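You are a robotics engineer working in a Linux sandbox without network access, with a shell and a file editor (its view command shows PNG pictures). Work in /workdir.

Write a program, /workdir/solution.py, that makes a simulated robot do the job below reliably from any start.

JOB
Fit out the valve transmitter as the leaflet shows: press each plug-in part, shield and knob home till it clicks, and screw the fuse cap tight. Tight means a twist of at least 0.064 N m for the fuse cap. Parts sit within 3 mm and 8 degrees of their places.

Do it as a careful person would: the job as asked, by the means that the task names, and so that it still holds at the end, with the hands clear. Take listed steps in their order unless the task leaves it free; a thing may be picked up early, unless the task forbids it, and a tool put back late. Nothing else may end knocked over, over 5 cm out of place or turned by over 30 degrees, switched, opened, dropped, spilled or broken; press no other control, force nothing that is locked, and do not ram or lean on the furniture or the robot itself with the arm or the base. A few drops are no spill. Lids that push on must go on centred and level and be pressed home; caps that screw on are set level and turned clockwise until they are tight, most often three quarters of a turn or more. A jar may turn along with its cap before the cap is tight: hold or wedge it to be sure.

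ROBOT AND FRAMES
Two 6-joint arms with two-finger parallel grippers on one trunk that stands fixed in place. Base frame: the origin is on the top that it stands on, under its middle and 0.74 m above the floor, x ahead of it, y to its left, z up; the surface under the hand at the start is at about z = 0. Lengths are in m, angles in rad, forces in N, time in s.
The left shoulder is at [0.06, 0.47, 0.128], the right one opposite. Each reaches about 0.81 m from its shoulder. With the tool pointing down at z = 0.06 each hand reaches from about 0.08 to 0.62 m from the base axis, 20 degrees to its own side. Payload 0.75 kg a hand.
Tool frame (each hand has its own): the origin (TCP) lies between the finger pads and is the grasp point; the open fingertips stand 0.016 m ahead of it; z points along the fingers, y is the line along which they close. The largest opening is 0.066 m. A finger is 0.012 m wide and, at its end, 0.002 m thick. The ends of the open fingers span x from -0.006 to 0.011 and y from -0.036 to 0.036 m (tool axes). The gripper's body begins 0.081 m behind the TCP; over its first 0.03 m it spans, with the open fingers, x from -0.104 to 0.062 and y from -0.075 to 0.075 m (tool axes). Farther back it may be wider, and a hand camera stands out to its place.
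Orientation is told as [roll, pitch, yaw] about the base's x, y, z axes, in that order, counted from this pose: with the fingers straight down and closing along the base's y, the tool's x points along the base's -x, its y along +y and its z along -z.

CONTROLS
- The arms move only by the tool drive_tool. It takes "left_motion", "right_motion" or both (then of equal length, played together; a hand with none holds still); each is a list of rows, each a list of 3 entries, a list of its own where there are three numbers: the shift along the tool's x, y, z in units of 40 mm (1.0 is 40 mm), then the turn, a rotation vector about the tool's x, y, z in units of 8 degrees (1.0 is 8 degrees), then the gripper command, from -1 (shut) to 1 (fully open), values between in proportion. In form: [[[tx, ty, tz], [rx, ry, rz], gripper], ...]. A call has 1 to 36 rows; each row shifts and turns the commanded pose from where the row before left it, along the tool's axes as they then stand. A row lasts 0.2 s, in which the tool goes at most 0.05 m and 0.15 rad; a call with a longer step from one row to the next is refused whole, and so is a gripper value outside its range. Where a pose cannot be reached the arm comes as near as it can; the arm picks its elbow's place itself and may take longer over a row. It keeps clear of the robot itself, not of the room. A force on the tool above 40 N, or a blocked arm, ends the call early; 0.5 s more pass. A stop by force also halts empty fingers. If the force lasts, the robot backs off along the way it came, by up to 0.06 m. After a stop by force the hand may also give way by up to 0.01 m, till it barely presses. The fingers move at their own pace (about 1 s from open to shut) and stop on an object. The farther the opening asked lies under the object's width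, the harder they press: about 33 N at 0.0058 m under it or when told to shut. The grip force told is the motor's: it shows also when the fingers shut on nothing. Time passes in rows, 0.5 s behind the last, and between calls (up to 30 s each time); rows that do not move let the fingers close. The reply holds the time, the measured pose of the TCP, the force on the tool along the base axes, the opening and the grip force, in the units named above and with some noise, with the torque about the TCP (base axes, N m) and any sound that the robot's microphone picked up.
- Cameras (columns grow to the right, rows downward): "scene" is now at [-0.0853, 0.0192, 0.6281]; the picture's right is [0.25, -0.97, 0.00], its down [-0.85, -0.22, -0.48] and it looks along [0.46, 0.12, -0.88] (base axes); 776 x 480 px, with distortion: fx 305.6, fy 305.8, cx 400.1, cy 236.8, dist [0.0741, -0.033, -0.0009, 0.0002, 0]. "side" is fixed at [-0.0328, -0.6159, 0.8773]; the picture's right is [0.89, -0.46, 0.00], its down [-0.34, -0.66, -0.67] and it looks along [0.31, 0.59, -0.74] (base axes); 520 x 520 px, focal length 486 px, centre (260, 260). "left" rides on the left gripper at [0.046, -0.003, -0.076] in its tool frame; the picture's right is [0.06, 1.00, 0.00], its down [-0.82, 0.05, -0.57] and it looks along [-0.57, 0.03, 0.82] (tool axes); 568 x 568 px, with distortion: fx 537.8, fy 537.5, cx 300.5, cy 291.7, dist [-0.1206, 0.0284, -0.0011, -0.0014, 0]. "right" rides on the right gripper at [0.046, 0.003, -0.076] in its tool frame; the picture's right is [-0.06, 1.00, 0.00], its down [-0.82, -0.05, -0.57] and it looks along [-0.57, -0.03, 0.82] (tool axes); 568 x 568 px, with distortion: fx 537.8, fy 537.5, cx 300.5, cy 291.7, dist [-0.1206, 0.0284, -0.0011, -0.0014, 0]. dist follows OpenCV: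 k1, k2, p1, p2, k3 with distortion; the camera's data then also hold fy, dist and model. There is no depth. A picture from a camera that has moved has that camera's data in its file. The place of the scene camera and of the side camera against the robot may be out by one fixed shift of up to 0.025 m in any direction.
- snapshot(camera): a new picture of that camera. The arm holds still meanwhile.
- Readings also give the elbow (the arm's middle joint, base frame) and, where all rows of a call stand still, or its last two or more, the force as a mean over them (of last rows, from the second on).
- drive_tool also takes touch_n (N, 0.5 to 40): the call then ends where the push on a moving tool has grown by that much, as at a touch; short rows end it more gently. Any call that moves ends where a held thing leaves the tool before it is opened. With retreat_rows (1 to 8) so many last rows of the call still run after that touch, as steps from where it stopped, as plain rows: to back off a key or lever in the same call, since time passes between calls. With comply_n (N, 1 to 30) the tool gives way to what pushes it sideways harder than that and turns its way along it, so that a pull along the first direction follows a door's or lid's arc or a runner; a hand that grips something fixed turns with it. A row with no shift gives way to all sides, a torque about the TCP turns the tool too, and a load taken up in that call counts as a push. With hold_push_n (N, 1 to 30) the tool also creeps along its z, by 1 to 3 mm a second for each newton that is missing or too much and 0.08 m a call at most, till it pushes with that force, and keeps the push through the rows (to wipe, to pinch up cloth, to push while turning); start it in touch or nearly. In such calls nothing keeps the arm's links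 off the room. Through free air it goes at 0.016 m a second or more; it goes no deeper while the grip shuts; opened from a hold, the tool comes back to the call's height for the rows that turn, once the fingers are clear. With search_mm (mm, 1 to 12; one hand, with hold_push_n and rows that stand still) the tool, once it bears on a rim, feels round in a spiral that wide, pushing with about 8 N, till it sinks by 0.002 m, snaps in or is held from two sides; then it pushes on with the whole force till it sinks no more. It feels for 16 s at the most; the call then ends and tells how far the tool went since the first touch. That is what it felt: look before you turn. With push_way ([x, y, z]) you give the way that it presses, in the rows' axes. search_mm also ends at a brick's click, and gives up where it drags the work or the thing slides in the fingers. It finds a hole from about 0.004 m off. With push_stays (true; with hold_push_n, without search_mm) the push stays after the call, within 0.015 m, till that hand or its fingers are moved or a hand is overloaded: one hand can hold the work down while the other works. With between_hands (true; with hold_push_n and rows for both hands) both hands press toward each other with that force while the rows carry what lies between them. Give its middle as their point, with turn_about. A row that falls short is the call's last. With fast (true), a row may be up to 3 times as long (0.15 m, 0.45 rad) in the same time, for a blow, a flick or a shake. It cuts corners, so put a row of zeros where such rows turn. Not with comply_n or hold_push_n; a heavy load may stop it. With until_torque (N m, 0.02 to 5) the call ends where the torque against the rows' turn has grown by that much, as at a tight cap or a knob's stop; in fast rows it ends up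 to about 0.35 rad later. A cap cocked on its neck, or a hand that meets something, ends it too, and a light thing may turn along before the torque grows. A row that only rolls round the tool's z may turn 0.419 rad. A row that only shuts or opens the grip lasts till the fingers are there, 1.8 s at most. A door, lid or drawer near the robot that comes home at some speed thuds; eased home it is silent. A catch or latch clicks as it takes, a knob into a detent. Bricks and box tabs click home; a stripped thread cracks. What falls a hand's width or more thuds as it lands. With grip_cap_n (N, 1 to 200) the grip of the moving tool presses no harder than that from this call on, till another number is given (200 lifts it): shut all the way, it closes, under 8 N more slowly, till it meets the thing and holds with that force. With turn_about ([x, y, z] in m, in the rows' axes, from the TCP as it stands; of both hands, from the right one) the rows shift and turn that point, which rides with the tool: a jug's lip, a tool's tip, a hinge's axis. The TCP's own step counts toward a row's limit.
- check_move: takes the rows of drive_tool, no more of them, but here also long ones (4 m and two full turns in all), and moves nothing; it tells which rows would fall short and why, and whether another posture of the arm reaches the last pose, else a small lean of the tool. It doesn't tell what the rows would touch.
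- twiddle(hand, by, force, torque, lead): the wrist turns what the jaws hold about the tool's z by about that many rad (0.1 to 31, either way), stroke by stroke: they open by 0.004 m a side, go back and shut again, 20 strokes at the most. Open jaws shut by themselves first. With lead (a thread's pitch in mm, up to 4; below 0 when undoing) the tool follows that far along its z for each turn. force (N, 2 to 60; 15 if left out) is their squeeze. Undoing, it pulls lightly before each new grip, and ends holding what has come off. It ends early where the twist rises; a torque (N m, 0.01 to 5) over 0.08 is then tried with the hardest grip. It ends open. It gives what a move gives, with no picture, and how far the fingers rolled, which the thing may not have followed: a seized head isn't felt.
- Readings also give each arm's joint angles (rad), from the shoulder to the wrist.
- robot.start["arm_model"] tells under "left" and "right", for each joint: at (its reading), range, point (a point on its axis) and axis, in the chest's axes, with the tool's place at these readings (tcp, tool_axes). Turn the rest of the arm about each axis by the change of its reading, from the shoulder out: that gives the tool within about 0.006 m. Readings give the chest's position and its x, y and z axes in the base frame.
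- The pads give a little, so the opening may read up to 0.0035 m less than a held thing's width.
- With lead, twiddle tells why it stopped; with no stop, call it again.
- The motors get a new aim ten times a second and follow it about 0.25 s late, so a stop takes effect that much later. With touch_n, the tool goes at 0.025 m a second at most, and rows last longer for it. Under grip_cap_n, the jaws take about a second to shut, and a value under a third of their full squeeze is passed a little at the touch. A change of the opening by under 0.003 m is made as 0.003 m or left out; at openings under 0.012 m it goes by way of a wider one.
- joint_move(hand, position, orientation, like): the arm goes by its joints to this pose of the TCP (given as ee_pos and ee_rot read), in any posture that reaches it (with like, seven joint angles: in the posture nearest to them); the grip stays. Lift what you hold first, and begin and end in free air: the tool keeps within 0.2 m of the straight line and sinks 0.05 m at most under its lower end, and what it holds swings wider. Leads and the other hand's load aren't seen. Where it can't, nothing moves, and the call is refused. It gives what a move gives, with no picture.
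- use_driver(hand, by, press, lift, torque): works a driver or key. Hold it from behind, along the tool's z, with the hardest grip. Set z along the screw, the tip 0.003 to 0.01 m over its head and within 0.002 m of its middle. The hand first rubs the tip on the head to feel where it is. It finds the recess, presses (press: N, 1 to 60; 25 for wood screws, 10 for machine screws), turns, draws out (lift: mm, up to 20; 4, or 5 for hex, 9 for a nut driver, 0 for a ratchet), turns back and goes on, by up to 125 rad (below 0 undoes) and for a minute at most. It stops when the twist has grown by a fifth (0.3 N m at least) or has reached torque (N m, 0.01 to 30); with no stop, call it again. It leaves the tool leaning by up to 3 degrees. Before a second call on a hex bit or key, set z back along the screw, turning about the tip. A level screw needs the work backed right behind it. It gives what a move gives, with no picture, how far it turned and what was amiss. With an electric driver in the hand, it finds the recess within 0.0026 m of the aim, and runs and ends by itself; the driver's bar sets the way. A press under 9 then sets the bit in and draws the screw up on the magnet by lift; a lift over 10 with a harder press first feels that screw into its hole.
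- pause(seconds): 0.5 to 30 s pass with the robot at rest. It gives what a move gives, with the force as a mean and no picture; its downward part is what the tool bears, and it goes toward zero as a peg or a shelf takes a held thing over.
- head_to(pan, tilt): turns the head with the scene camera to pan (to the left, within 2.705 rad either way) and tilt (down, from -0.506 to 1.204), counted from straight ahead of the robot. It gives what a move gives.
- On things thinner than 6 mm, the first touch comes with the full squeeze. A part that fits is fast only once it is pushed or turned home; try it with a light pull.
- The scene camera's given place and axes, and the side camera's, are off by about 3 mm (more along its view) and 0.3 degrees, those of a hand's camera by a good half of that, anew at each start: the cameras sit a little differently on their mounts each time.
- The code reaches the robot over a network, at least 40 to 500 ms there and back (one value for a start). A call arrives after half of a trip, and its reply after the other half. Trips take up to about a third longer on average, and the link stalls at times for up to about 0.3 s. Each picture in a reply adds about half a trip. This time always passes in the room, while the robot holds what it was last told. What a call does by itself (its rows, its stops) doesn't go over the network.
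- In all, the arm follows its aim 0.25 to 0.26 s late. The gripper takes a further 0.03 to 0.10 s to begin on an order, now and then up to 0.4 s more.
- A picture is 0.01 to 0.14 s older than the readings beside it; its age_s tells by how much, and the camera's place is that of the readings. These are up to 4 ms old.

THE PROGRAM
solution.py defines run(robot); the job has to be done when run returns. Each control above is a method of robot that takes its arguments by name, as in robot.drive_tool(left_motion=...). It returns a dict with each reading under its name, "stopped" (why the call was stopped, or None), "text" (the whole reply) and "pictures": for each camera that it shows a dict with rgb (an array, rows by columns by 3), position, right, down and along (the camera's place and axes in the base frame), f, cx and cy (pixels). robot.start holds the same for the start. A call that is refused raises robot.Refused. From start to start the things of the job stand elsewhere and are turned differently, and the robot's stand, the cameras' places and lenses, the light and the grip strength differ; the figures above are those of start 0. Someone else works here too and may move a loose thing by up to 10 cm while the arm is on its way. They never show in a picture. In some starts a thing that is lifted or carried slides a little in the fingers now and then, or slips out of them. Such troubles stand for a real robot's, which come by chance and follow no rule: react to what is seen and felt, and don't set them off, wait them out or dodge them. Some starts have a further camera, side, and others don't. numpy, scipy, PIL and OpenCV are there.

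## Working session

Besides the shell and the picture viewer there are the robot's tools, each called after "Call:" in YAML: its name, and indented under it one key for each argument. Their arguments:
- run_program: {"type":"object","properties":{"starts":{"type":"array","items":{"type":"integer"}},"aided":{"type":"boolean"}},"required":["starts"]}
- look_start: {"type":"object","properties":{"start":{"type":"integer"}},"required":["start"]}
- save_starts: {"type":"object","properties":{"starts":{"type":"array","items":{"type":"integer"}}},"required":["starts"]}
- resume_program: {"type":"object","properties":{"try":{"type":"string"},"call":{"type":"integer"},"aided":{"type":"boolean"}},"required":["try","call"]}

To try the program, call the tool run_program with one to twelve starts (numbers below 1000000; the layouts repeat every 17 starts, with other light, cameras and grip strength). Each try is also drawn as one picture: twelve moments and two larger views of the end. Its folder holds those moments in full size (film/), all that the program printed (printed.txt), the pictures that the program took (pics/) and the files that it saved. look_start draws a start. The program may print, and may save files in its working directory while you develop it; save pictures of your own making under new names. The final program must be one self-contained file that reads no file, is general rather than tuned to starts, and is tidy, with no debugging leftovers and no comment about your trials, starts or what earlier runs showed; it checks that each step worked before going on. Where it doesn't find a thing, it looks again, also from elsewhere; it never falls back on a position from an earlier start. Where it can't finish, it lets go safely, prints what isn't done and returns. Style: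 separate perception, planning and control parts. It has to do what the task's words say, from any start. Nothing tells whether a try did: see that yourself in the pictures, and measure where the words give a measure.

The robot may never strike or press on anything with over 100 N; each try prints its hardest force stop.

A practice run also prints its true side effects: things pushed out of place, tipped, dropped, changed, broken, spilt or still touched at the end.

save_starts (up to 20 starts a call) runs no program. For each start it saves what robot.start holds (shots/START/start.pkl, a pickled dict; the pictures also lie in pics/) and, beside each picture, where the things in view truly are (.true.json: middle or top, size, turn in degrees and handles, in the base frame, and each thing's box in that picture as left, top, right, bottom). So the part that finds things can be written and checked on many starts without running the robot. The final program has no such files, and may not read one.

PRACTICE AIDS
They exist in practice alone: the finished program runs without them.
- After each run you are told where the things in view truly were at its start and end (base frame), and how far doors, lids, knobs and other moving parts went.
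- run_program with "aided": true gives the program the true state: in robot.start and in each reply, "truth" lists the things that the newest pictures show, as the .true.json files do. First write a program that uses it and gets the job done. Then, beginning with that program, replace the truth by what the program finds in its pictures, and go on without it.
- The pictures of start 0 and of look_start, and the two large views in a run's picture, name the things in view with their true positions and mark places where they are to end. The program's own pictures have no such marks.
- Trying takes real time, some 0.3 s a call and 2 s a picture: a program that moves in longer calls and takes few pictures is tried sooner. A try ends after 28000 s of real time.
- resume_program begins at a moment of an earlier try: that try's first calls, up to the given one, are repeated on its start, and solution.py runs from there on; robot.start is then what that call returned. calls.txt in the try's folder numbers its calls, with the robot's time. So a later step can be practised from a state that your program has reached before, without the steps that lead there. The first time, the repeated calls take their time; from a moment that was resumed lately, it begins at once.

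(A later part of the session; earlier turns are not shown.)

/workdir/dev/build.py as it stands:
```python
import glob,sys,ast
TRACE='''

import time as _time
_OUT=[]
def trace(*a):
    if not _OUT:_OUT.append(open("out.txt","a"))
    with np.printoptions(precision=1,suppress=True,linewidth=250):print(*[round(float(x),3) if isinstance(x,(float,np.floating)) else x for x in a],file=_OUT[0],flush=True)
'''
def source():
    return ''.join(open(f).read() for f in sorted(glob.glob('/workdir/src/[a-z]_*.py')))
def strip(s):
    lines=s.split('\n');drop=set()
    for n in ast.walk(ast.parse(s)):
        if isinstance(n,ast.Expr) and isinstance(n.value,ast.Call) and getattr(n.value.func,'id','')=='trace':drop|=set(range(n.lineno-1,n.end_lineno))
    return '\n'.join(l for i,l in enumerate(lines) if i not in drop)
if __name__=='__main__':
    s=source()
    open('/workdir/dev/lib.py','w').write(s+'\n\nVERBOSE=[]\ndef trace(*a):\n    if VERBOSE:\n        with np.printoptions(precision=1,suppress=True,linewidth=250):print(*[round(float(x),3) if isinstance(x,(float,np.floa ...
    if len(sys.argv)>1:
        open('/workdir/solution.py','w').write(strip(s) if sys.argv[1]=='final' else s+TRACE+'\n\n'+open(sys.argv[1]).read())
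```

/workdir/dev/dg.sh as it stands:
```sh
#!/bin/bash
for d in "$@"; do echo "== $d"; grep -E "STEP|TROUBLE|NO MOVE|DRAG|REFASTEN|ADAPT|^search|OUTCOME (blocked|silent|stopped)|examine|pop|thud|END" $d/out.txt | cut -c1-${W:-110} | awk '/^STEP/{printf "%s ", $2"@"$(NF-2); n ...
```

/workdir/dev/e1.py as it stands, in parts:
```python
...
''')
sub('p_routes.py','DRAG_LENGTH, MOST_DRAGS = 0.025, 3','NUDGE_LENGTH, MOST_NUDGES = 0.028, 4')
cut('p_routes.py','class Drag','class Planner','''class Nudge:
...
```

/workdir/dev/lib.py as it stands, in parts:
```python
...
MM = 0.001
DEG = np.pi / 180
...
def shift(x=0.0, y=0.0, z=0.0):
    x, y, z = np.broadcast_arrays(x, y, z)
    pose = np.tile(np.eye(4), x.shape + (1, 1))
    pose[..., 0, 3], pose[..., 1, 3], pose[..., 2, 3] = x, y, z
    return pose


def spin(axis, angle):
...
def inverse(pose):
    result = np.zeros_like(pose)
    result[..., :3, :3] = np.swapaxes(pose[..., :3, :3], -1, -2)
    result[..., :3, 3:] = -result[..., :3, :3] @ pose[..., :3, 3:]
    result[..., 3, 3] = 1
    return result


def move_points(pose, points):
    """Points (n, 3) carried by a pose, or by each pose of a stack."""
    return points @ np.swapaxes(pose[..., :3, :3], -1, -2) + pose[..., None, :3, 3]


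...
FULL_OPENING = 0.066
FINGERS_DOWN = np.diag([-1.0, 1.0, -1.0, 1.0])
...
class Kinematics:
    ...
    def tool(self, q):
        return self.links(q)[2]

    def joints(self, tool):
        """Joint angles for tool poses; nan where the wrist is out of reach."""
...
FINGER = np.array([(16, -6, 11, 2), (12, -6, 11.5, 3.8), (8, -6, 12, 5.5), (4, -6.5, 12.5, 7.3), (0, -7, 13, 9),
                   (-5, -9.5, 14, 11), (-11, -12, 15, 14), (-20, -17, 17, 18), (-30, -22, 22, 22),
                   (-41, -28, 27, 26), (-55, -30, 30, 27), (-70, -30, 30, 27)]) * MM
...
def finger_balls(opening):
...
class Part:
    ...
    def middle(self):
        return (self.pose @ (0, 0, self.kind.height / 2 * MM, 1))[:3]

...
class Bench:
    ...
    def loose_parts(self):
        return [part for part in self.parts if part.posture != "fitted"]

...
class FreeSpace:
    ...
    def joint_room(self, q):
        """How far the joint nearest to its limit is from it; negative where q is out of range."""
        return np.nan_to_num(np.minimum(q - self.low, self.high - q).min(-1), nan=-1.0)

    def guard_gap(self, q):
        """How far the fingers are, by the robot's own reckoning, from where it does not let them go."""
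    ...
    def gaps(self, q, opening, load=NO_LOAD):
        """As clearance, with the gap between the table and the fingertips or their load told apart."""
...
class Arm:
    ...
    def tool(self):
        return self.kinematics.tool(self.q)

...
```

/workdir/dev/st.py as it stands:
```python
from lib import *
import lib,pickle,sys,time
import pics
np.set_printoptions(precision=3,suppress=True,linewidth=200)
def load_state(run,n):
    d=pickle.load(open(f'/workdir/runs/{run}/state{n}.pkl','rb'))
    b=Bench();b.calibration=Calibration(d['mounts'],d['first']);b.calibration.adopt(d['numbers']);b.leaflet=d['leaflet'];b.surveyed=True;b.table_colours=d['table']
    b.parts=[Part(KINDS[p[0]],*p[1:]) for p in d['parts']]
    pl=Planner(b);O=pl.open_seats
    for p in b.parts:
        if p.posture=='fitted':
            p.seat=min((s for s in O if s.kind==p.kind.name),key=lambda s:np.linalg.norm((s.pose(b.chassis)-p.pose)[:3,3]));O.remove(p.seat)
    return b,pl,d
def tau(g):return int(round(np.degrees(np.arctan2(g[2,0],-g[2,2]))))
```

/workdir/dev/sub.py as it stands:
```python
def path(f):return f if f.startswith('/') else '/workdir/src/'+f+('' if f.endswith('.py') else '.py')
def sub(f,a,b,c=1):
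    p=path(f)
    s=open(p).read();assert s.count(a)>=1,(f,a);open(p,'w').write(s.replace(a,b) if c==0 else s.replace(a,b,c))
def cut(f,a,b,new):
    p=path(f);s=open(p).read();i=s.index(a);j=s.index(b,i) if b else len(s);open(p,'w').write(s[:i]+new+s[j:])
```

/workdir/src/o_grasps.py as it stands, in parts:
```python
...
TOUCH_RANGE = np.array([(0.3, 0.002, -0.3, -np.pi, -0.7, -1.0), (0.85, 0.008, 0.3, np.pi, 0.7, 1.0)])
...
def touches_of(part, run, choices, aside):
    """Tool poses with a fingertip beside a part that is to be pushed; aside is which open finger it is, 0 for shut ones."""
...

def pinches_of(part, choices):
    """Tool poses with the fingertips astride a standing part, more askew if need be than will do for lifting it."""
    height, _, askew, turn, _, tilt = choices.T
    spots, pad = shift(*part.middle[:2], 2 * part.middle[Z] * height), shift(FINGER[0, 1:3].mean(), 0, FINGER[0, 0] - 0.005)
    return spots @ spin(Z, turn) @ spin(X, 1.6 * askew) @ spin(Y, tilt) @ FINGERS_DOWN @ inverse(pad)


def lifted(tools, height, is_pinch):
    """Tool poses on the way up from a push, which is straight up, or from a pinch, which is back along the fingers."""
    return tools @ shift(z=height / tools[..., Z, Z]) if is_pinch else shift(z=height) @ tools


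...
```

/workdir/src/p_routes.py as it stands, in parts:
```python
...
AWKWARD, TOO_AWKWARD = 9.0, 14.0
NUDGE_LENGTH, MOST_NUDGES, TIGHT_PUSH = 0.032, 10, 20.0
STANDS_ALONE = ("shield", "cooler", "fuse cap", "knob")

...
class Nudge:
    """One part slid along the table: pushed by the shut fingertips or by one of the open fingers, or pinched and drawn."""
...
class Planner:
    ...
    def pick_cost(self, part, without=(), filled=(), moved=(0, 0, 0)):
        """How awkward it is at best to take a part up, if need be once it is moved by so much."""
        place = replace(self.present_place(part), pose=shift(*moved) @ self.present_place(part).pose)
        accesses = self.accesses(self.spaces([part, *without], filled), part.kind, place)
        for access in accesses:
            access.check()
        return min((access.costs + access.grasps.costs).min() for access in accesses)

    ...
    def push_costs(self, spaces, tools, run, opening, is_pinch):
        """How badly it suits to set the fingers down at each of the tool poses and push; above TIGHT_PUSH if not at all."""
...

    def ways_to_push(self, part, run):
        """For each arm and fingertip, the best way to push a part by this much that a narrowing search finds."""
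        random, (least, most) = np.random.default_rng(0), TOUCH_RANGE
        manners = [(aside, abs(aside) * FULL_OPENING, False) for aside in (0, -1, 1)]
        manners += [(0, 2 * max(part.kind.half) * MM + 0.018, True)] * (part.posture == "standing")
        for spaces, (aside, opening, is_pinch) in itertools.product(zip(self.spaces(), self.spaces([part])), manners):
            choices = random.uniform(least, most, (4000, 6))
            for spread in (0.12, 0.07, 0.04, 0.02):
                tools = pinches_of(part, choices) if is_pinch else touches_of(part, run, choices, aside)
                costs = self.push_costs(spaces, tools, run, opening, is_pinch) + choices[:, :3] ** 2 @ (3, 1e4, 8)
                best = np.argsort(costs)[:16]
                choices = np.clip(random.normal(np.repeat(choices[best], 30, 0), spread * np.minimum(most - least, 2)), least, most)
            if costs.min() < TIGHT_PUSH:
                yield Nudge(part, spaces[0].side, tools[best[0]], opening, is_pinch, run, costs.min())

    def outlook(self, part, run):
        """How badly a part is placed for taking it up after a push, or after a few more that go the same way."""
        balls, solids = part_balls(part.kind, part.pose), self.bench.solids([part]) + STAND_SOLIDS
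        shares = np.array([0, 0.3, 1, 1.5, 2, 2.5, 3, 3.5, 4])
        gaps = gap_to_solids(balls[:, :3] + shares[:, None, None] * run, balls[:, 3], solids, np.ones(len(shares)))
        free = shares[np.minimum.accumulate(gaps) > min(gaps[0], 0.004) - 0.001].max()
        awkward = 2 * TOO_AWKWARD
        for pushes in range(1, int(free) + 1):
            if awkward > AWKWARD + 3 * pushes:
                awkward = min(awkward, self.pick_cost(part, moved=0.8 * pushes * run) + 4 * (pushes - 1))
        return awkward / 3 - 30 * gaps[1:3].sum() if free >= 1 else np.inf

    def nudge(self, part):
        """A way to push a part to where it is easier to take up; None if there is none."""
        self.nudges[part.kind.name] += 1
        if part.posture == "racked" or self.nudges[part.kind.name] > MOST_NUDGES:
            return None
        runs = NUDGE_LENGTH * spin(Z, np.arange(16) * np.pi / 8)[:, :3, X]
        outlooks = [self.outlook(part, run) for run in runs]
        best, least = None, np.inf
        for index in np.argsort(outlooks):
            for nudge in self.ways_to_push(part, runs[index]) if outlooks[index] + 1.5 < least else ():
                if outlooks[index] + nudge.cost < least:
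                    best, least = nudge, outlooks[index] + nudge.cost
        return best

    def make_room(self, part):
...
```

```bash
cd /workdir && export OMP_NUM_THREADS=1 OPENBLAS_NUM_THREADS=1; cat > tmp/e.py <<'E'
import sys;sys.path.insert(0,'dev')
from sub import *
s=open('src/o_grasps.py').read()
a=s.index('def pinches_of');b=s.index('def lifted')
s=s[:a]+'''def pinches_of(part):
    """Tool poses with the fingertips astride a standing part, also more askew than will do for lifting it; and their costs."""
    grid = np.meshgrid((0.6, 0.8), np.arange(0, 360, 5) * DEG, np.linspace(-0.48, 0.48, 9), np.arange(-56, 57, 8) * DEG)
    height, turn, roll, tilt = (values.ravel() for values in grid)
    spots, pad = shift(*part.middle[:2], 2 * part.middle[Z] * height), shift(FINGER[0, 1:3].mean(), 0, FINGER[0, 0] - 0.005)
    return spots @ spin(Z, turn) @ spin(X, roll) @ spin(Y, tilt) @ FINGERS_DOWN @ inverse(pad), height + 4 * roll ** 2


'''+s[b:]
open('src/o_grasps.py','w').write(s)
s=open('src/p_routes.py').read()
a=s.index('    def ways_to_push');b=s.index('    def outlook')
s=s[:a]+'''    def ways_to_push(self, part, run):
        """For each arm and fingertip, the best way to push a part by this much that a narrowing search finds."""
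        random, (least, most) = np.random.default_rng(self.nudges[part.kind.name]), TOUCH_RANGE
        for spaces, aside in itertools.product(zip(self.spaces(), self.spaces([part])), (0, -1, 1)):
            choices, opening = random.uniform(least, most, (4000, 6)), abs(aside) * FULL_OPENING
            for spread in (0.12, 0.07, 0.04, 0.02):
                tools = touches_of(part, run, choices, aside)
                costs = self.push_costs(spaces, tools, run, opening, False) + choices[:, :3] ** 2 @ (3, 1e4, 8)
                best = np.argsort(costs)[:16]
                choices = np.random.default_rng(0) and choices
                choices = np.clip(random.normal(np.repeat(choices[best], 30, 0), spread * np.minimum(most - least, 2)), least, most)
            if costs.min() < TIGHT_PUSH:
                yield Nudge(part, spaces[0].side, tools[best[0]], opening, False, run, costs.min())

    def ways_to_draw(self, part, runs):
        """For each arm and each of the runs, the best way to pinch a standing part and draw it along."""
        (tools, flaws), opening = pinches_of(part), 2 * max(part.kind.half) * MM + 0.016
        for spaces in zip(self.spaces(), self.spaces([part])):
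            best = np.argsort(self.push_costs(spaces, tools, np.zeros(3), opening, True) + flaws)[:200]
            for index, run in enumerate(runs):
                costs = self.push_costs(spaces, tools[best], run, opening, True) + flaws[best]
                if costs.min() < TIGHT_PUSH:
                    yield index, Nudge(part, spaces[0].side, tools[best[costs.argmin()]], opening, True, run, costs.min())

'''.replace("                choices = np.random.default_rng(0) and choices\n","")+s[b:]
open('src/p_routes.py','w').write(s)
sub('p_routes.py','''        return awkward / 3 - 30 * gaps[1:3].sum() if free >= 1 else np.inf
''','''        is_lost = awkward > TOO_AWKWARD and run[X] < 0 and part.middle[X] < 0.1     # the arms do not reach behind them
        return awkward / 3 - 30 * gaps[1:3].sum() if free >= 1 and not is_lost else np.inf
''')
sub('p_routes.py','''        best, least = None, np.inf
        for index in np.argsort(outlooks):
            for nudge in self.ways_to_push(part, runs[index]) if outlooks[index] + 1.5 < least else ():
                if outlooks[index] + nudge.cost < least:
                    best, least = nudge, outlooks[index] + nudge.cost
        return best
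''','''        options = [(np.inf, None)]
        if part.posture == "standing":
            options += [(outlooks[index] + nudge.cost - SWERVE_COST, nudge) for index, nudge in self.ways_to_draw(part, runs)]
        for index in np.argsort(outlooks):
            if outlooks[index] + 1.5 < min(cost for cost, _ in options):
                options += [(outlooks[index] + nudge.cost, nudge) for nudge in self.ways_to_push(part, runs[index])]
        return min(options, key=lambda option: option[0])[1]
''')
sub('p_routes.py','''STANDS_ALONE =''','''SWERVE_COST = 5.0       # a standing part swerves from a finger that pushes it, which it cannot do in a pinch
STANDS_ALONE =''')
E
python tmp/e.py && python dev/build.py && cd dev && cat > t89.py <<'E'
from st import *
for run in sys.argv[1:]:
    b,pl,d=load_state(run,0)
    p=min((p for p in b.loose_parts() if p.kind.name=='cooler'),key=lambda p:p.middle[0]);sp=pl.spaces([p])[0]
    for _ in range(4):
        c=pl.pick_cost(p);print(run,(p.middle*1e3).round(),round(c,1),end=' ')
        if c<TOO_AWKWARD:print();break
        t0=time.time();n=pl.nudge(p)
        if n is None:print('none');break
        q=[sp.kinematics.joints(lifted(n.tool,s,n.is_pinch)) for s in (0,.012,.03)]
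        print(n.is_pinch,(n.run*1e3).round(),round(n.cost,1),(sp.guard_gap(np.array(q))*1e3).round(1),sp.joint_room(q[0]).round(3),'roll',round(np.degrees(np.arcsin(n.tool[2,1]))),'lean',round(np.degrees(np.arccos(-n.tool[2,2]))),round(time.time()-t0),flush=True)
        p.pose=shift(*n.run*(1 if n.is_pinch else .7))@p.pose
E
(python t89.py 051_start141 051_start39 051_start5 > ../tmp/o1.txt & python t89.py 051_start22 051_start56 > ../tmp/o2.txt; wait); cat ../tmp/o1.txt ../tmp/o2.txt
```

```text
051_start141 [ 17. 346.   9.] inf False [-23. -23.   0.] 5.5 [9.5 6.2 1. ] 0.115 roll 22 lean 60 21
051_start141 [  1. 330.   9.] inf False [-23. -23.   0.] 1.3 [15.5 12.   9.3] 0.146 roll 31 lean 63 22
051_start141 [-15. 314.   9.] 6.2 
051_start39 [ 18. 345.   9.] inf False [-23. -23.   0.] 5.3 [10.8  7.1  1.3] 0.164 roll 29 lean 60 23
051_start39 [  2. 330.   9.] inf False [-23. -23.   0.] 1.2 [18.6 15.  11.3] 0.174 roll -40 lean 56 23
051_start39 [-14. 314.   9.] 5.8 
051_start5 [ 17. 345.   9.] inf False [-23. -23.   0.] 5.0 [9.  5.4 2.8] 0.159 roll -29 lean 44 22
051_start5 [  2. 330.   9.] inf False [-23. -23.   0.] 1.2 [18.7 15.1 11.6] 0.171 roll -40 lean 56 25
051_start5 [-14. 314.   9.] 6.0 
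051_start22 [ 17. 345.   9.] inf False [-23. -23.   0.] 5.4 [9.2 5.4 1.5] 0.198 roll 28 lean 61 21
051_start22 [  2. 329.   9.] inf False [-23. -23.   0.] 1.3 [15.5 12.   9. ] 0.177 roll -39 lean 53 22
051_start22 [-14. 314.   9.] 5.9 
051_start56 [ 18. 346.   9.] inf False [-23. -23.   0.] 5.5 [7.7 4.3 1.3] 0.149 roll 23 lean 58 23
051_start56 [  2. 330.   9.] inf False [-23. -23.   0.] 1.2 [15.9 12.1  8.8] 0.198 roll -40 lean 56 23
051_start56 [-14. 314.   9.] 6.0 
```

```bash
cd /workdir && export OMP_NUM_THREADS=1 OPENBLAS_NUM_THREADS=1; cat > tmp/e.py <<'E'
import sys;sys.path.insert(0,'dev')
from sub import *
s=open('src/o_grasps.py').read()
a=s.index('def pinches_of');b=s.index('def lifted')
s=s[:a]+'''def pinches_of(part, opening):
    """Tool poses with the fingertips low beside a standing part, also more askew than will do for lifting it."""
    grid = np.meshgrid(np.arange(0, 360, 4) * DEG, np.linspace(-0.4, 0.4, 11), np.arange(-55, 56, 5) * DEG)
    turn, roll, tilt = (values.ravel() for values in grid)
    pad, balls = shift(FINGER[0, 1:3].mean(), 0, FINGER[0, 0] - 0.005), finger_balls(opening)
    tools = spin(Z, turn) @ spin(X, roll) @ spin(Y, tilt) @ FINGERS_DOWN @ inverse(pad)
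    lowest = (move_points(tools, balls[:, :3])[..., Z] - balls[:, 3]).min(1)
    return shift(*part.middle[:2], 0.0025 - lowest) @ tools


'''+s[b:]
open('src/o_grasps.py','w').write(s)
sub('p_routes.py','''        (tools, flaws), opening = pinches_of(part), 2 * max(part.kind.half) * MM + 0.016
''','''        opening = 2 * max(part.kind.half) * MM + 0.012
        tools = pinches_of(part, opening)
        flaws = 5 * tools[:, Z, Y] ** 2
''')
E
python tmp/e.py && python dev/build.py && cd dev && (python t89.py 051_start141 051_start39 051_start5 > ../tmp/o1.txt & python t89.py 051_start22 051_start56 > ../tmp/o2.txt; wait); cat ../tmp/o1.txt ../tmp/o2.txt
```

```text
051_start141 [ 17. 346.   9.] inf True [ 23. -23.   0.] 1.5 [ 7.7 15.5 33.8] 0.048 roll 18 lean 57 15
051_start141 [ 40. 323.   9.] 4.6 
051_start39 [ 18. 345.   9.] inf True [ 23. -23.   0.] 1.3 [ 8.1 15.9 34.4] 0.05 roll 18 lean 57 15
051_start39 [ 41. 323.   9.] 4.5 
051_start5 [ 17. 345.   9.] inf True [ 23. -23.   0.] 1.3 [ 8.2 16.1 34.4] 0.047 roll 18 lean 57 15
051_start5 [ 40. 323.   9.] 4.6 
051_start22 [ 17. 345.   9.] inf True [ 23. -23.   0.] 1.2 [ 8.3 16.2 34.5] 0.048 roll 18 lean 57 15
051_start22 [ 40. 323.   9.] 4.6 
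051_start56 [ 18. 346.   9.] inf True [ 23. -23.   0.] 1.4 [ 8.  15.9 34.2] 0.049 roll 18 lean 57 15
051_start56 [ 40. 323.   9.] 4.5 
```

```bash
cd /workdir && python dev/build.py tmp/j18.py
```

```text
(no output)
```

Call:
run_program:
  starts: [141,39,22,5]
  aided: true

```text
start 141: the program ran to its end; ended at 481 s after 150 calls; force stops 0; side effects: none; picture: runs/052_start141/film.png
truly, at the start (base frame, m): anode cooler middle [0.131, 0.15, 0.009], turned -34.0 degrees; anode cooler middle [0.02, 0.346, 0.009], turned -140.0 degrees; cartridge fuse middle [0.432, -0.273, 0.019], turned -145.0 degrees; output valve middle [0.14, 0.211, 0.019], turned 82.0 degrees; output valve middle [0.235, 0.477, 0.018], turned -127.0 degrees; tank coil middle [0.564, 0.348, 0.015], turned 7.0 degrees; antenna relay middle [0.435, 0.085, 0.014], turned -169.0 degrees; small valve middle [0.41, -0.321, 0.01], turned 101.0 degrees; valve shield middle [0.381, -0.21, 0.016], turned -71.0 degrees; small valve middle [0.327, -0.353, 0.01], turned -175.0 degrees; valve shield middle [0.27, -0.343, 0.016], turned -101.0 degrees; small valve middle [0.279, -0.442, 0.01], turned -85.0 degrees; valve shield middle [0.392, -0.414, 0.016], turned -6.0 degrees; red crystal middle [0.136, -0.349, 0.005], turned -173.0 degrees; yellow crystal middle [0.151, -0.214, 0.005], turned -137.0 degrees; blue crystal middle [0.343, -0.272, 0.005], turned -104.0 degrees
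truly, at the end (base frame, m): anode cooler middle [0.131, 0.15, 0.009], turned -34.0 degrees; anode cooler middle [0.43, 0.399, 0.013], turned -180.0 degrees; cartridge fuse middle [0.432, -0.273, 0.019], turned -145.0 degrees; output valve middle [0.14, 0.211, 0.019], turned 82.0 degrees; output valve middle [0.235, 0.477, 0.018], turned -127.0 degrees; tank coil middle [0.564, 0.348, 0.015], turned 7.0 degrees; antenna relay middle [0.435, 0.085, 0.014], turned -169.0 degrees; small valve middle [0.41, -0.321, 0.01], turned 101.0 degrees; valve shield middle [0.381, -0.21, 0.016], turned -71.0 degrees; small valve middle [0.327, -0.353, 0.01], turned -175.0 degrees; valve shield middle [0.27, -0.343, 0.016], turned -101.0 degrees; small valve middle [0.279, -0.442, 0.01], turned -85.0 degrees; valve shield middle [0.392, -0.414, 0.016], turned -6.0 degrees; red crystal middle [0.136, -0.349, 0.005], turned -173.0 degrees; yellow crystal middle [0.151, -0.214, 0.005], turned -137.0 degrees; blue crystal middle [0.343, -0.272, 0.005], turned -104.0 degrees
MOVED OUT

start 39: the program ran to its end; ended at 475 s after 154 calls; force stops 0; side effects: none; picture: runs/052_start39/film.png
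truly, at the start (base frame, m): anode cooler middle [0.131, 0.15, 0.009], turned -34.0 degrees; anode cooler middle [0.02, 0.346, 0.009], turned -140.0 degrees; cartridge fuse middle [0.432, -0.273, 0.019], turned -145.0 degrees; output valve middle [0.14, 0.211, 0.019], turned 82.0 degrees; output valve middle [0.235, 0.477, 0.018], turned -127.0 degrees; tank coil middle [0.564, 0.348, 0.015], turned 7.0 degrees; antenna relay middle [0.435, 0.085, 0.014], turned -169.0 degrees; small valve middle [0.41, -0.321, 0.01], turned 101.0 degrees; valve shield middle [0.381, -0.21, 0.016], turned -71.0 degrees; small valve middle [0.327, -0.353, 0.01], turned -175.0 degrees; valve shield middle [0.27, -0.343, 0.016], turned -101.0 degrees; small valve middle [0.279, -0.442, 0.01], turned -85.0 degrees; valve shield middle [0.392, -0.414, 0.016], turned -6.0 degrees; red crystal middle [0.136, -0.349, 0.005], turned -173.0 degrees; yellow crystal middle [0.151, -0.214, 0.005], turned -137.0 degrees; blue crystal middle [0.343, -0.272, 0.005], turned -104.0 degrees
truly, at the end (base frame, m): anode cooler middle [0.131, 0.15, 0.009], turned -34.0 degrees; anode cooler middle [0.428, 0.399, 0.013], turned -180.0 degrees; cartridge fuse middle [0.432, -0.273, 0.019], turned -145.0 degrees; output valve middle [0.14, 0.211, 0.019], turned 82.0 degrees; output valve middle [0.235, 0.477, 0.018], turned -127.0 degrees; tank coil middle [0.564, 0.348, 0.015], turned 7.0 degrees; antenna relay middle [0.435, 0.085, 0.014], turned -169.0 degrees; small valve middle [0.41, -0.321, 0.01], turned 101.0 degrees; valve shield middle [0.381, -0.21, 0.016], turned -71.0 degrees; small valve middle [0.327, -0.353, 0.01], turned -175.0 degrees; valve shield middle [0.27, -0.343, 0.016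], turned -101.0 degrees; small valve middle [0.279, -0.442, 0.01], turned -85.0 degrees; valve shield middle [0.392, -0.414, 0.016], turned -6.0 degrees; red crystal middle [0.136, -0.349, 0.005], turned -173.0 degrees; yellow crystal middle [0.151, -0.214, 0.005], turned -137.0 degrees; blue crystal middle [0.343, -0.272, 0.005], turned -104.0 degrees
MOVED OUT

start 22: the program ran to its end; ended at 464 s after 163 calls; force stops 0; side effects: none; picture: runs/052_start22/film.png
truly, at the start (base frame, m): anode cooler middle [0.131, 0.15, 0.009], turned -34.0 degrees; anode cooler middle [0.02, 0.346, 0.009], turned -140.0 degrees; cartridge fuse middle [0.432, -0.273, 0.019], turned -145.0 degrees; output valve middle [0.14, 0.211, 0.019], turned 82.0 degrees; output valve middle [0.235, 0.477, 0.018], turned -127.0 degrees; tank coil middle [0.564, 0.348, 0.015], turned 7.0 degrees; antenna relay middle [0.435, 0.085, 0.014], turned -169.0 degrees; small valve middle [0.41, -0.321, 0.01], turned 101.0 degrees; valve shield middle [0.381, -0.21, 0.016], turned -71.0 degrees; small valve middle [0.327, -0.353, 0.01], turned -175.0 degrees; valve shield middle [0.27, -0.343, 0.016], turned -101.0 degrees; small valve middle [0.279, -0.442, 0.01], turned -85.0 degrees; valve shield middle [0.392, -0.414, 0.016], turned -6.0 degrees; red crystal middle [0.136, -0.349, 0.005], turned -173.0 degrees; yellow crystal middle [0.151, -0.214, 0.005], turned -137.0 degrees; blue crystal middle [0.343, -0.272, 0.005], turned -104.0 degrees
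truly, at the end (base frame, m): anode cooler middle [0.131, 0.15, 0.009], turned -34.0 degrees; anode cooler middle [0.388, 0.519, 0.009], turned 160.0 degrees; cartridge fuse middle [0.432, -0.273, 0.019], turned -145.0 degrees; output valve middle [0.14, 0.211, 0.019], turned 82.0 degrees; output valve middle [0.235, 0.477, 0.018], turned -127.0 degrees; tank coil middle [0.564, 0.348, 0.015], turned 7.0 degrees; antenna relay middle [0.435, 0.085, 0.014], turned -169.0 degrees; small valve middle [0.41, -0.321, 0.01], turned 101.0 degrees; valve shield middle [0.381, -0.21, 0.016], turned -71.0 degrees; small valve middle [0.327, -0.353, 0.01], turned -175.0 degrees; valve shield middle [0.27, -0.343, 0.016], turned -101.0 degrees; small valve middle [0.279, -0.442, 0.01], turned -85.0 degrees; valve shield middle [0.392, -0.414, 0.016], turned -6.0 degrees; red crystal middle [0.136, -0.349, 0.005], turned -173.0 degrees; yellow crystal middle [0.151, -0.214, 0.005], turned -137.0 degrees; blue crystal middle [0.343, -0.272, 0.005], turned -104.0 degrees
MOVED OUT

start 5: the program ran to its end; ended at 454 s after 146 calls; force stops 0; side effects: none; picture: runs/052_start5/film.png
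truly, at the start (base frame, m): anode cooler middle [0.131, 0.15, 0.009], turned -34.0 degrees; anode cooler middle [0.02, 0.346, 0.009], turned -140.0 degrees; cartridge fuse middle [0.432, -0.273, 0.019], turned -145.0 degrees; output valve middle [0.14, 0.211, 0.019], turned 82.0 degrees; output valve middle [0.235, 0.477, 0.018], turned -127.0 degrees; tank coil middle [0.564, 0.348, 0.015], turned 7.0 degrees; antenna relay middle [0.435, 0.085, 0.014], turned -169.0 degrees; small valve middle [0.41, -0.321, 0.01], turned 101.0 degrees; valve shield middle [0.381, -0.21, 0.016], turned -71.0 degrees; small valve middle [0.327, -0.353, 0.01], turned -175.0 degrees; valve shield middle [0.27, -0.343, 0.016], turned -101.0 degrees; small valve middle [0.279, -0.442, 0.01], turned -85.0 degrees; valve shield middle [0.392, -0.414, 0.016], turned -6.0 degrees; red crystal middle [0.136, -0.349, 0.005], turned -173.0 degrees; yellow crystal middle [0.151, -0.214, 0.005], turned -137.0 degrees; blue crystal middle [0.343, -0.272, 0.005], turned -104.0 degrees
truly, at the end (base frame, m): anode cooler middle [0.131, 0.15, 0.009], turned -34.0 degrees; anode cooler middle [0.387, 0.52, 0.009], turned -175.0 degrees; cartridge fuse middle [0.432, -0.273, 0.019], turned -145.0 degrees; output valve middle [0.14, 0.211, 0.019], turned 82.0 degrees; output valve middle [0.235, 0.477, 0.018], turned -127.0 degrees; tank coil middle [0.564, 0.348, 0.015], turned 7.0 degrees; antenna relay middle [0.435, 0.085, 0.014], turned -169.0 degrees; small valve middle [0.41, -0.321, 0.01], turned 101.0 degrees; valve shield middle [0.381, -0.21, 0.016], turned -71.0 degrees; small valve middle [0.327, -0.353, 0.01], turned -175.0 degrees; valve shield middle [0.27, -0.343, 0.016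], turned -101.0 degrees; small valve middle [0.279, -0.442, 0.01], turned -85.0 degrees; valve shield middle [0.392, -0.414, 0.016], turned -6.0 degrees; red crystal middle [0.136, -0.349, 0.005], turned -173.0 degrees; yellow crystal middle [0.151, -0.214, 0.005], turned -137.0 degrees; blue crystal middle [0.343, -0.272, 0.005], turned -104.0 degrees
MOVED OUT
```

```bash
cd /workdir && for s in 141 39 22 5; do echo "== $s"; sed 's/  */ /g' runs/052_start$s/out.txt | cut -c1-150 | sed -n '/^AT cooler/,$p' | grep -a "^AT\|DRAG\|nudge\|TROUBLE\|MOVE\|examine\|STOPPED\|search" | uniq | head -14; done; W=110 dev/dg.sh runs/047_start1{19,34,35,37,39,40,43} | sed 's/  */ /g' | cut -c1-260
```

```text
== 141
AT cooler [ 17.2 346. 9.2] inf
DRAG cooler left [ 22.6 -22.6 0. ] [[ 6.4 -82.2 -56.6 2.3]
 nudge [ 0.3 -0.3 -0.1 2. -2.8 -5. ] [ 0.2 -0.1 1.1]
 nudge [ 23.5 -23. 0.1 0.9 -0.3 -2.2] [ 0.3 -2.3 -1. ] 25.2
 examine cooler 0.868 2
AT cooler [ 36.7 319.2 12.8] 3.938
MOVE #124 t=406.5 cooler lying [ 36.7 319.2 12.8] left tau -130 [-8. 0. 5.5] -> lying [425.9 390.2 13. ] cost 23.91 41.8 41.8 cpu 92
AT cooler [128.7 149.1 9.2] 4.321
== 39
AT cooler [ 17.4 345.6 9. ] inf
DRAG cooler left [ 22.6 -22.6 0. ] [[ 6.4 -82.2 -56.6 2.4]
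 nudge [ 0.1 0. -0.7 2. -0.5 -3.7] [ 0.4 -1. -1.1]
 nudge [ 21.4 -21.5 -0.3 6.9 5.2 -4.1] [ 0. -1.9 0.3] 24.9
 examine cooler 0.807 2
AT cooler [ 37.7 320.6 12.2] 3.893
MOVE #129 t=408.0 cooler lying [ 37.7 320.6 12.2] left tau -130 [-8. 0. 5.5] -> lying [425.9 390.2 13. ] cost 23.865 41.8 41.8 cpu 92
AT cooler [129.2 148.9 9.3] 4.354
== 22
AT cooler [ 17.6 345.3 9.2] inf
DRAG cooler left [ 22.6 -22.6 0. ] [[ 6.4 -82.2 -56.6 2.4]
 nudge [-0.6 0.4 0.1 3.9 2.9 1.1] [ 0.3 -3.8 -2.1]
 nudge [ 20.5 -21.1 0.1 6.8 7.2 -0.7] [-0.8 -0.1 -0.8] 25.0
 examine cooler 0.878 2
AT cooler [ 26.4 338.2 9.2] inf
DRAG cooler left [ 12.2 -29.6 0. ] [[-23.8 85.3 -46.4 3.2]
 nudge [ 0.2 0.3 0.6 -1.5 0.6 2.5] [0.8 0.4 0.6]
 nudge [ 10.7 -27.2 0.1 12.6 5.7 -2.2] [-1.9 0.8 2.1] 26.2
 examine cooler 0.792 2
AT cooler [ 34.9 313.1 9.3] 4.118
MOVE #137 t=398.6 cooler standing [ 34.9 313.1 9.3] left tau -40 [-3. 0. 20.5] -> standing [386.1 519. 0. ] cost 23.608 41.8 41.8 cpu 109
AT cooler [129.2 148.7 9.3] 4.175
== 5
AT cooler [ 17.4 345.6 9.2] inf
DRAG cooler left [ 22.6 -22.6 0. ] [[ 6.4 -82.2 -56.6 2.3]
 nudge [-0.6 -0. -0.1 3.5 2.7 3.4] [ 0.4 -0.2 -0.6]
 nudge [ 21.1 -21. 0.9 7.4 5.8 1. ] [0.4 0.3 0.8] 26.4
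 examine cooler 0.836 2
AT cooler [ 36.4 325.6 9. ] 5.272
MOVE #120 t=379.6 cooler standing [ 36.4 325.6 9. ] left tau -40 [-3. 0. 20.5] -> standing [386.1 519.3 0. ] cost 24.86 41.8 41.8 cpu 93
AT cooler [129.3 149.1 9.3] 4.321
== runs/047_start119
search None 51 {} [('output valve', 'lying', 1.0), ('output valve', 'lying', 0.97), ('coil', 'lying', 0.82), (
0@#117 examine coil 1.143 3
1@#173 2@#203 3@#232 4@#257 5@#281 6@#312 7@#364 8@#393 examine shield 0.822 2
 examine shield 1.211 2
 examine shield 1.276 2
 OUTCOME silent [339.9 57. 50. ]
9@#462 examine shield 1.247 2
 OUTCOME silent [339.9 57. 50. ]
10@#527 11@#585 12@#615 examine fuse 0.807 3
13@#650 14@#788 15@#840 examine yellow crystal 0.953 2
16@#917 examine blue crystal 1.074 2
 examine blue crystal 0.983 2
17@#996 18@#1024 END #1054 2193.1 rss 657 cpu 397
== runs/047_start134
search None 51 {} [('output valve', 'lying', 1.04), ('output valve', 'lying', 1.02), ('coil', 'lying', 1.05), 
0@#115 examine coil 0.626 3
 examine coil 0.859 2
1@#153 2@#184 3@#242 4@#268 5@#291 6@#325 7@#355 8@#385 examine shield 1.171 2
 examine shield 1.288 2
 examine shield 1.291 2
9@#431 OUTCOME silent [338.7 -52.5 50. ]
10@#486 TROUBLE the fingers do not get down to the shield
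TROUBLE the shield has slipped out of the fingers
search [ 0.3 -0.2 0.1] 5 {} [('relay', 'lying', 0.78), ('fuse cap', 'standing', 1.15), ('knob', 'standing', 1
 examine shield 1.278 2
11@#570 examine relay 0.92 2
12@#605 13@#632 14@#782 15@#831 examine yellow crystal 0.54 2
 OUTCOME blocked [283.6 56. 54. ]
16@#898 examine blue crystal 0.839 2
17@#954 18@#984 END #1016 2446.5 rss 350 cpu 328
== runs/047_start135
search None 52 {} [('output valve', 'lying', 1.02), ('output valve', 'lying', 0.85), ('coil', 'lying', 1.05), 
0@#124 OUTCOME blocked [ 406.2 -126.1 57. ]
 ADAPT [ 0.8 -0. -2.9 0.9 -2.3 1.2]
 OUTCOME blocked [ 406.2 -126.1 57. ]
1@#175 2@#233 3@#264 4@#289 5@#313 examine small valve 1.038 2
6@#349 7@#382 8@#413 examine shield 1.241 2
 examine shield 1.208 2
 examine shield 1.289 2
TROUBLE the fingers do not get down to the shield
 OUTCOME silent [345.2 6.4 50. ]
9@#504 10@#538 11@#571 examine relay 0.835 2
12@#608 13@#640 14@#787 examine red crystal 0.987 2
 OUTCOME blocked [290. 106.8 54. ]
 OUTCOME blocked [290. 106.8 54. ]
 ADAPT [ 2.4 0. -4.6 0. 2.7 -0. ]
 OUTCOME silent [290. 106.8 54. ]
 OUTCOME silent [290. 106.8 54. ]
 OUTCOME silent [290. 106.8 54. ]
 OUTCOME silent [290. 106.8 54. ]
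15@#1176 16@#1231 examine blue crystal 1.065 2
17@#1307 examine knob 1.123 3
18@#1338 END #1368 3248.3 rss 355 cpu 443
== runs/047_start137
search None 51 {} [('output valve', 'lying', 1.08), ('output valve', 'lying', 0.8), ('coil', 'lying', 1.02), (
0@#116 TROUBLE the coil has been moved
1@#158 2@#189 3@#244 4@#271 5@#295 examine small valve 1.061 2
6@#332 examine small valve 1.195 3
 ADAPT [-1.2 -0.1 3.3 0.8 3.5 0.2]
7@#368 8@#398 examine shield 1.218 2
 examine shield 1.253 2
 examine shield 1.045 2
 OUTCOME silent [336.4 9.4 50. ]
9@#473 examine shield 1.01 2
 OUTCOME silent [336.4 9.4 50. ]
 examine shield 1.008 2
10@#568 examine shield 1.008 2
 examine shield 1.245 2
11@#639 12@#695 13@#726 14@#868 15@#918 16@#968 17@#1040 18@#1068 END #1099 2242.2 rss 345 cpu 366
== runs/047_start139
search None 51 {} [('output valve', 'lying', 1.09), ('output valve', 'lying', 1.04), ('coil', 'lying', 1.03), 
0@#112 1@#140 2@#170 3@#228 4@#254 5@#278 6@#313 examine small valve 1.125 3
7@#348 8@#379 examine shield 1.253 2
 examine shield 1.074 2
 examine shield 0.931 2
 OUTCOME silent [339.4 5.2 50. ]
 OUTCOME blocked [ 339. -110.8 50. ]
 OUTCOME silent [ 339. -110.8 50. ]
9@#492 10@#527 11@#584 OUTCOME blocked [333.6 59.2 57. ]
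12@#650 13@#680 14@#825 15@#878 16@#931 examine blue crystal 0.869 2
17@#986 18@#1014 END #1045 2092.9 rss 340 cpu 329
== runs/047_start140
 examine fuse 0.965 2
search None 47 {} [('output valve', 'lying', 0.98), ('output valve', 'lying', 0.89), ('coil', 'lying', 1.18), 
0@#112 1@#164 2@#194 TROUBLE the output valve has slipped out of the fingers
search [0.5 0.2 0.1] 4 {} [('shield', 'lying', 1.17), ('shield', 'lying', 1.18), ('shield', 'lying', 1.15), ('
3@#272 4@#299 5@#324 6@#356 7@#412 DRAG small valve right [ 29.6 -12.2 0. ] [[ -9.8 91.4 39.3 27.3]
 examine small valve 1.073 2
8@#453 examine shield 1.258 2
 examine shield 1.227 2
 examine shield 1.149 2
 OUTCOME silent [292.7 57.9 50. ]
9@#521 10@#556 11@#590 ADAPT [-2. -0.3 3. -2.3 -1.4 0.3]
 ADAPT [ 6.2 -0.1 -8.6 0.3 2.6 1.3]
12@#673 13@#704 14@#844 15@#921 examine yellow crystal 0.694 2
16@#974 17@#1047 18@#1074 ADAPT [ 3.8 -0. -2.6 -1.8 -30.9 0. ]
END #1107 2311.8 rss 729 cpu 439
== runs/047_start143
search None 50 {} [('output valve', 'lying', 1.01), ('output valve', 'lying', 0.98), ('coil', 'lying', 0.96), 
0@#113 1@#140 2@#173 3@#231 4@#260 5@#286 6@#318 7@#349 8@#381 examine shield 1.17 2
 examine shield 1.254 2
 examine shield 1.119 2
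9@#430 OUTCOME silent [339.1 -48.8 50. ]
 ADAPT [ 0.6 0.1 1.1 -3.9 80.1 4.3]
 OUTCOME silent [ 339. -106.8 50. ]
 examine shield 0.927 2
10@#568 11@#605 examine relay 0.689 2
12@#640 13@#669 14@#818 ADAPT [ -3.5 0. -0.5 0.6 139. -2.3]
TROUBLE the red crystal has slipped out of the fingers
search [ 0.4 -0.5 0.1] 4 {} [('knob', 'standing', 1.14), ('knob', 'standing', 1.07), ('yellow crystal', 'lyin
15@#901 examine yellow crystal 0.886 2
 OUTCOME blocked [283.2 59.3 54. ]
 OUTCOME blocked [283.2 59.3 54. ]
16@#1004 17@#1055 18@#1084 END #1113 2260.8 rss 359 cpu 365
```

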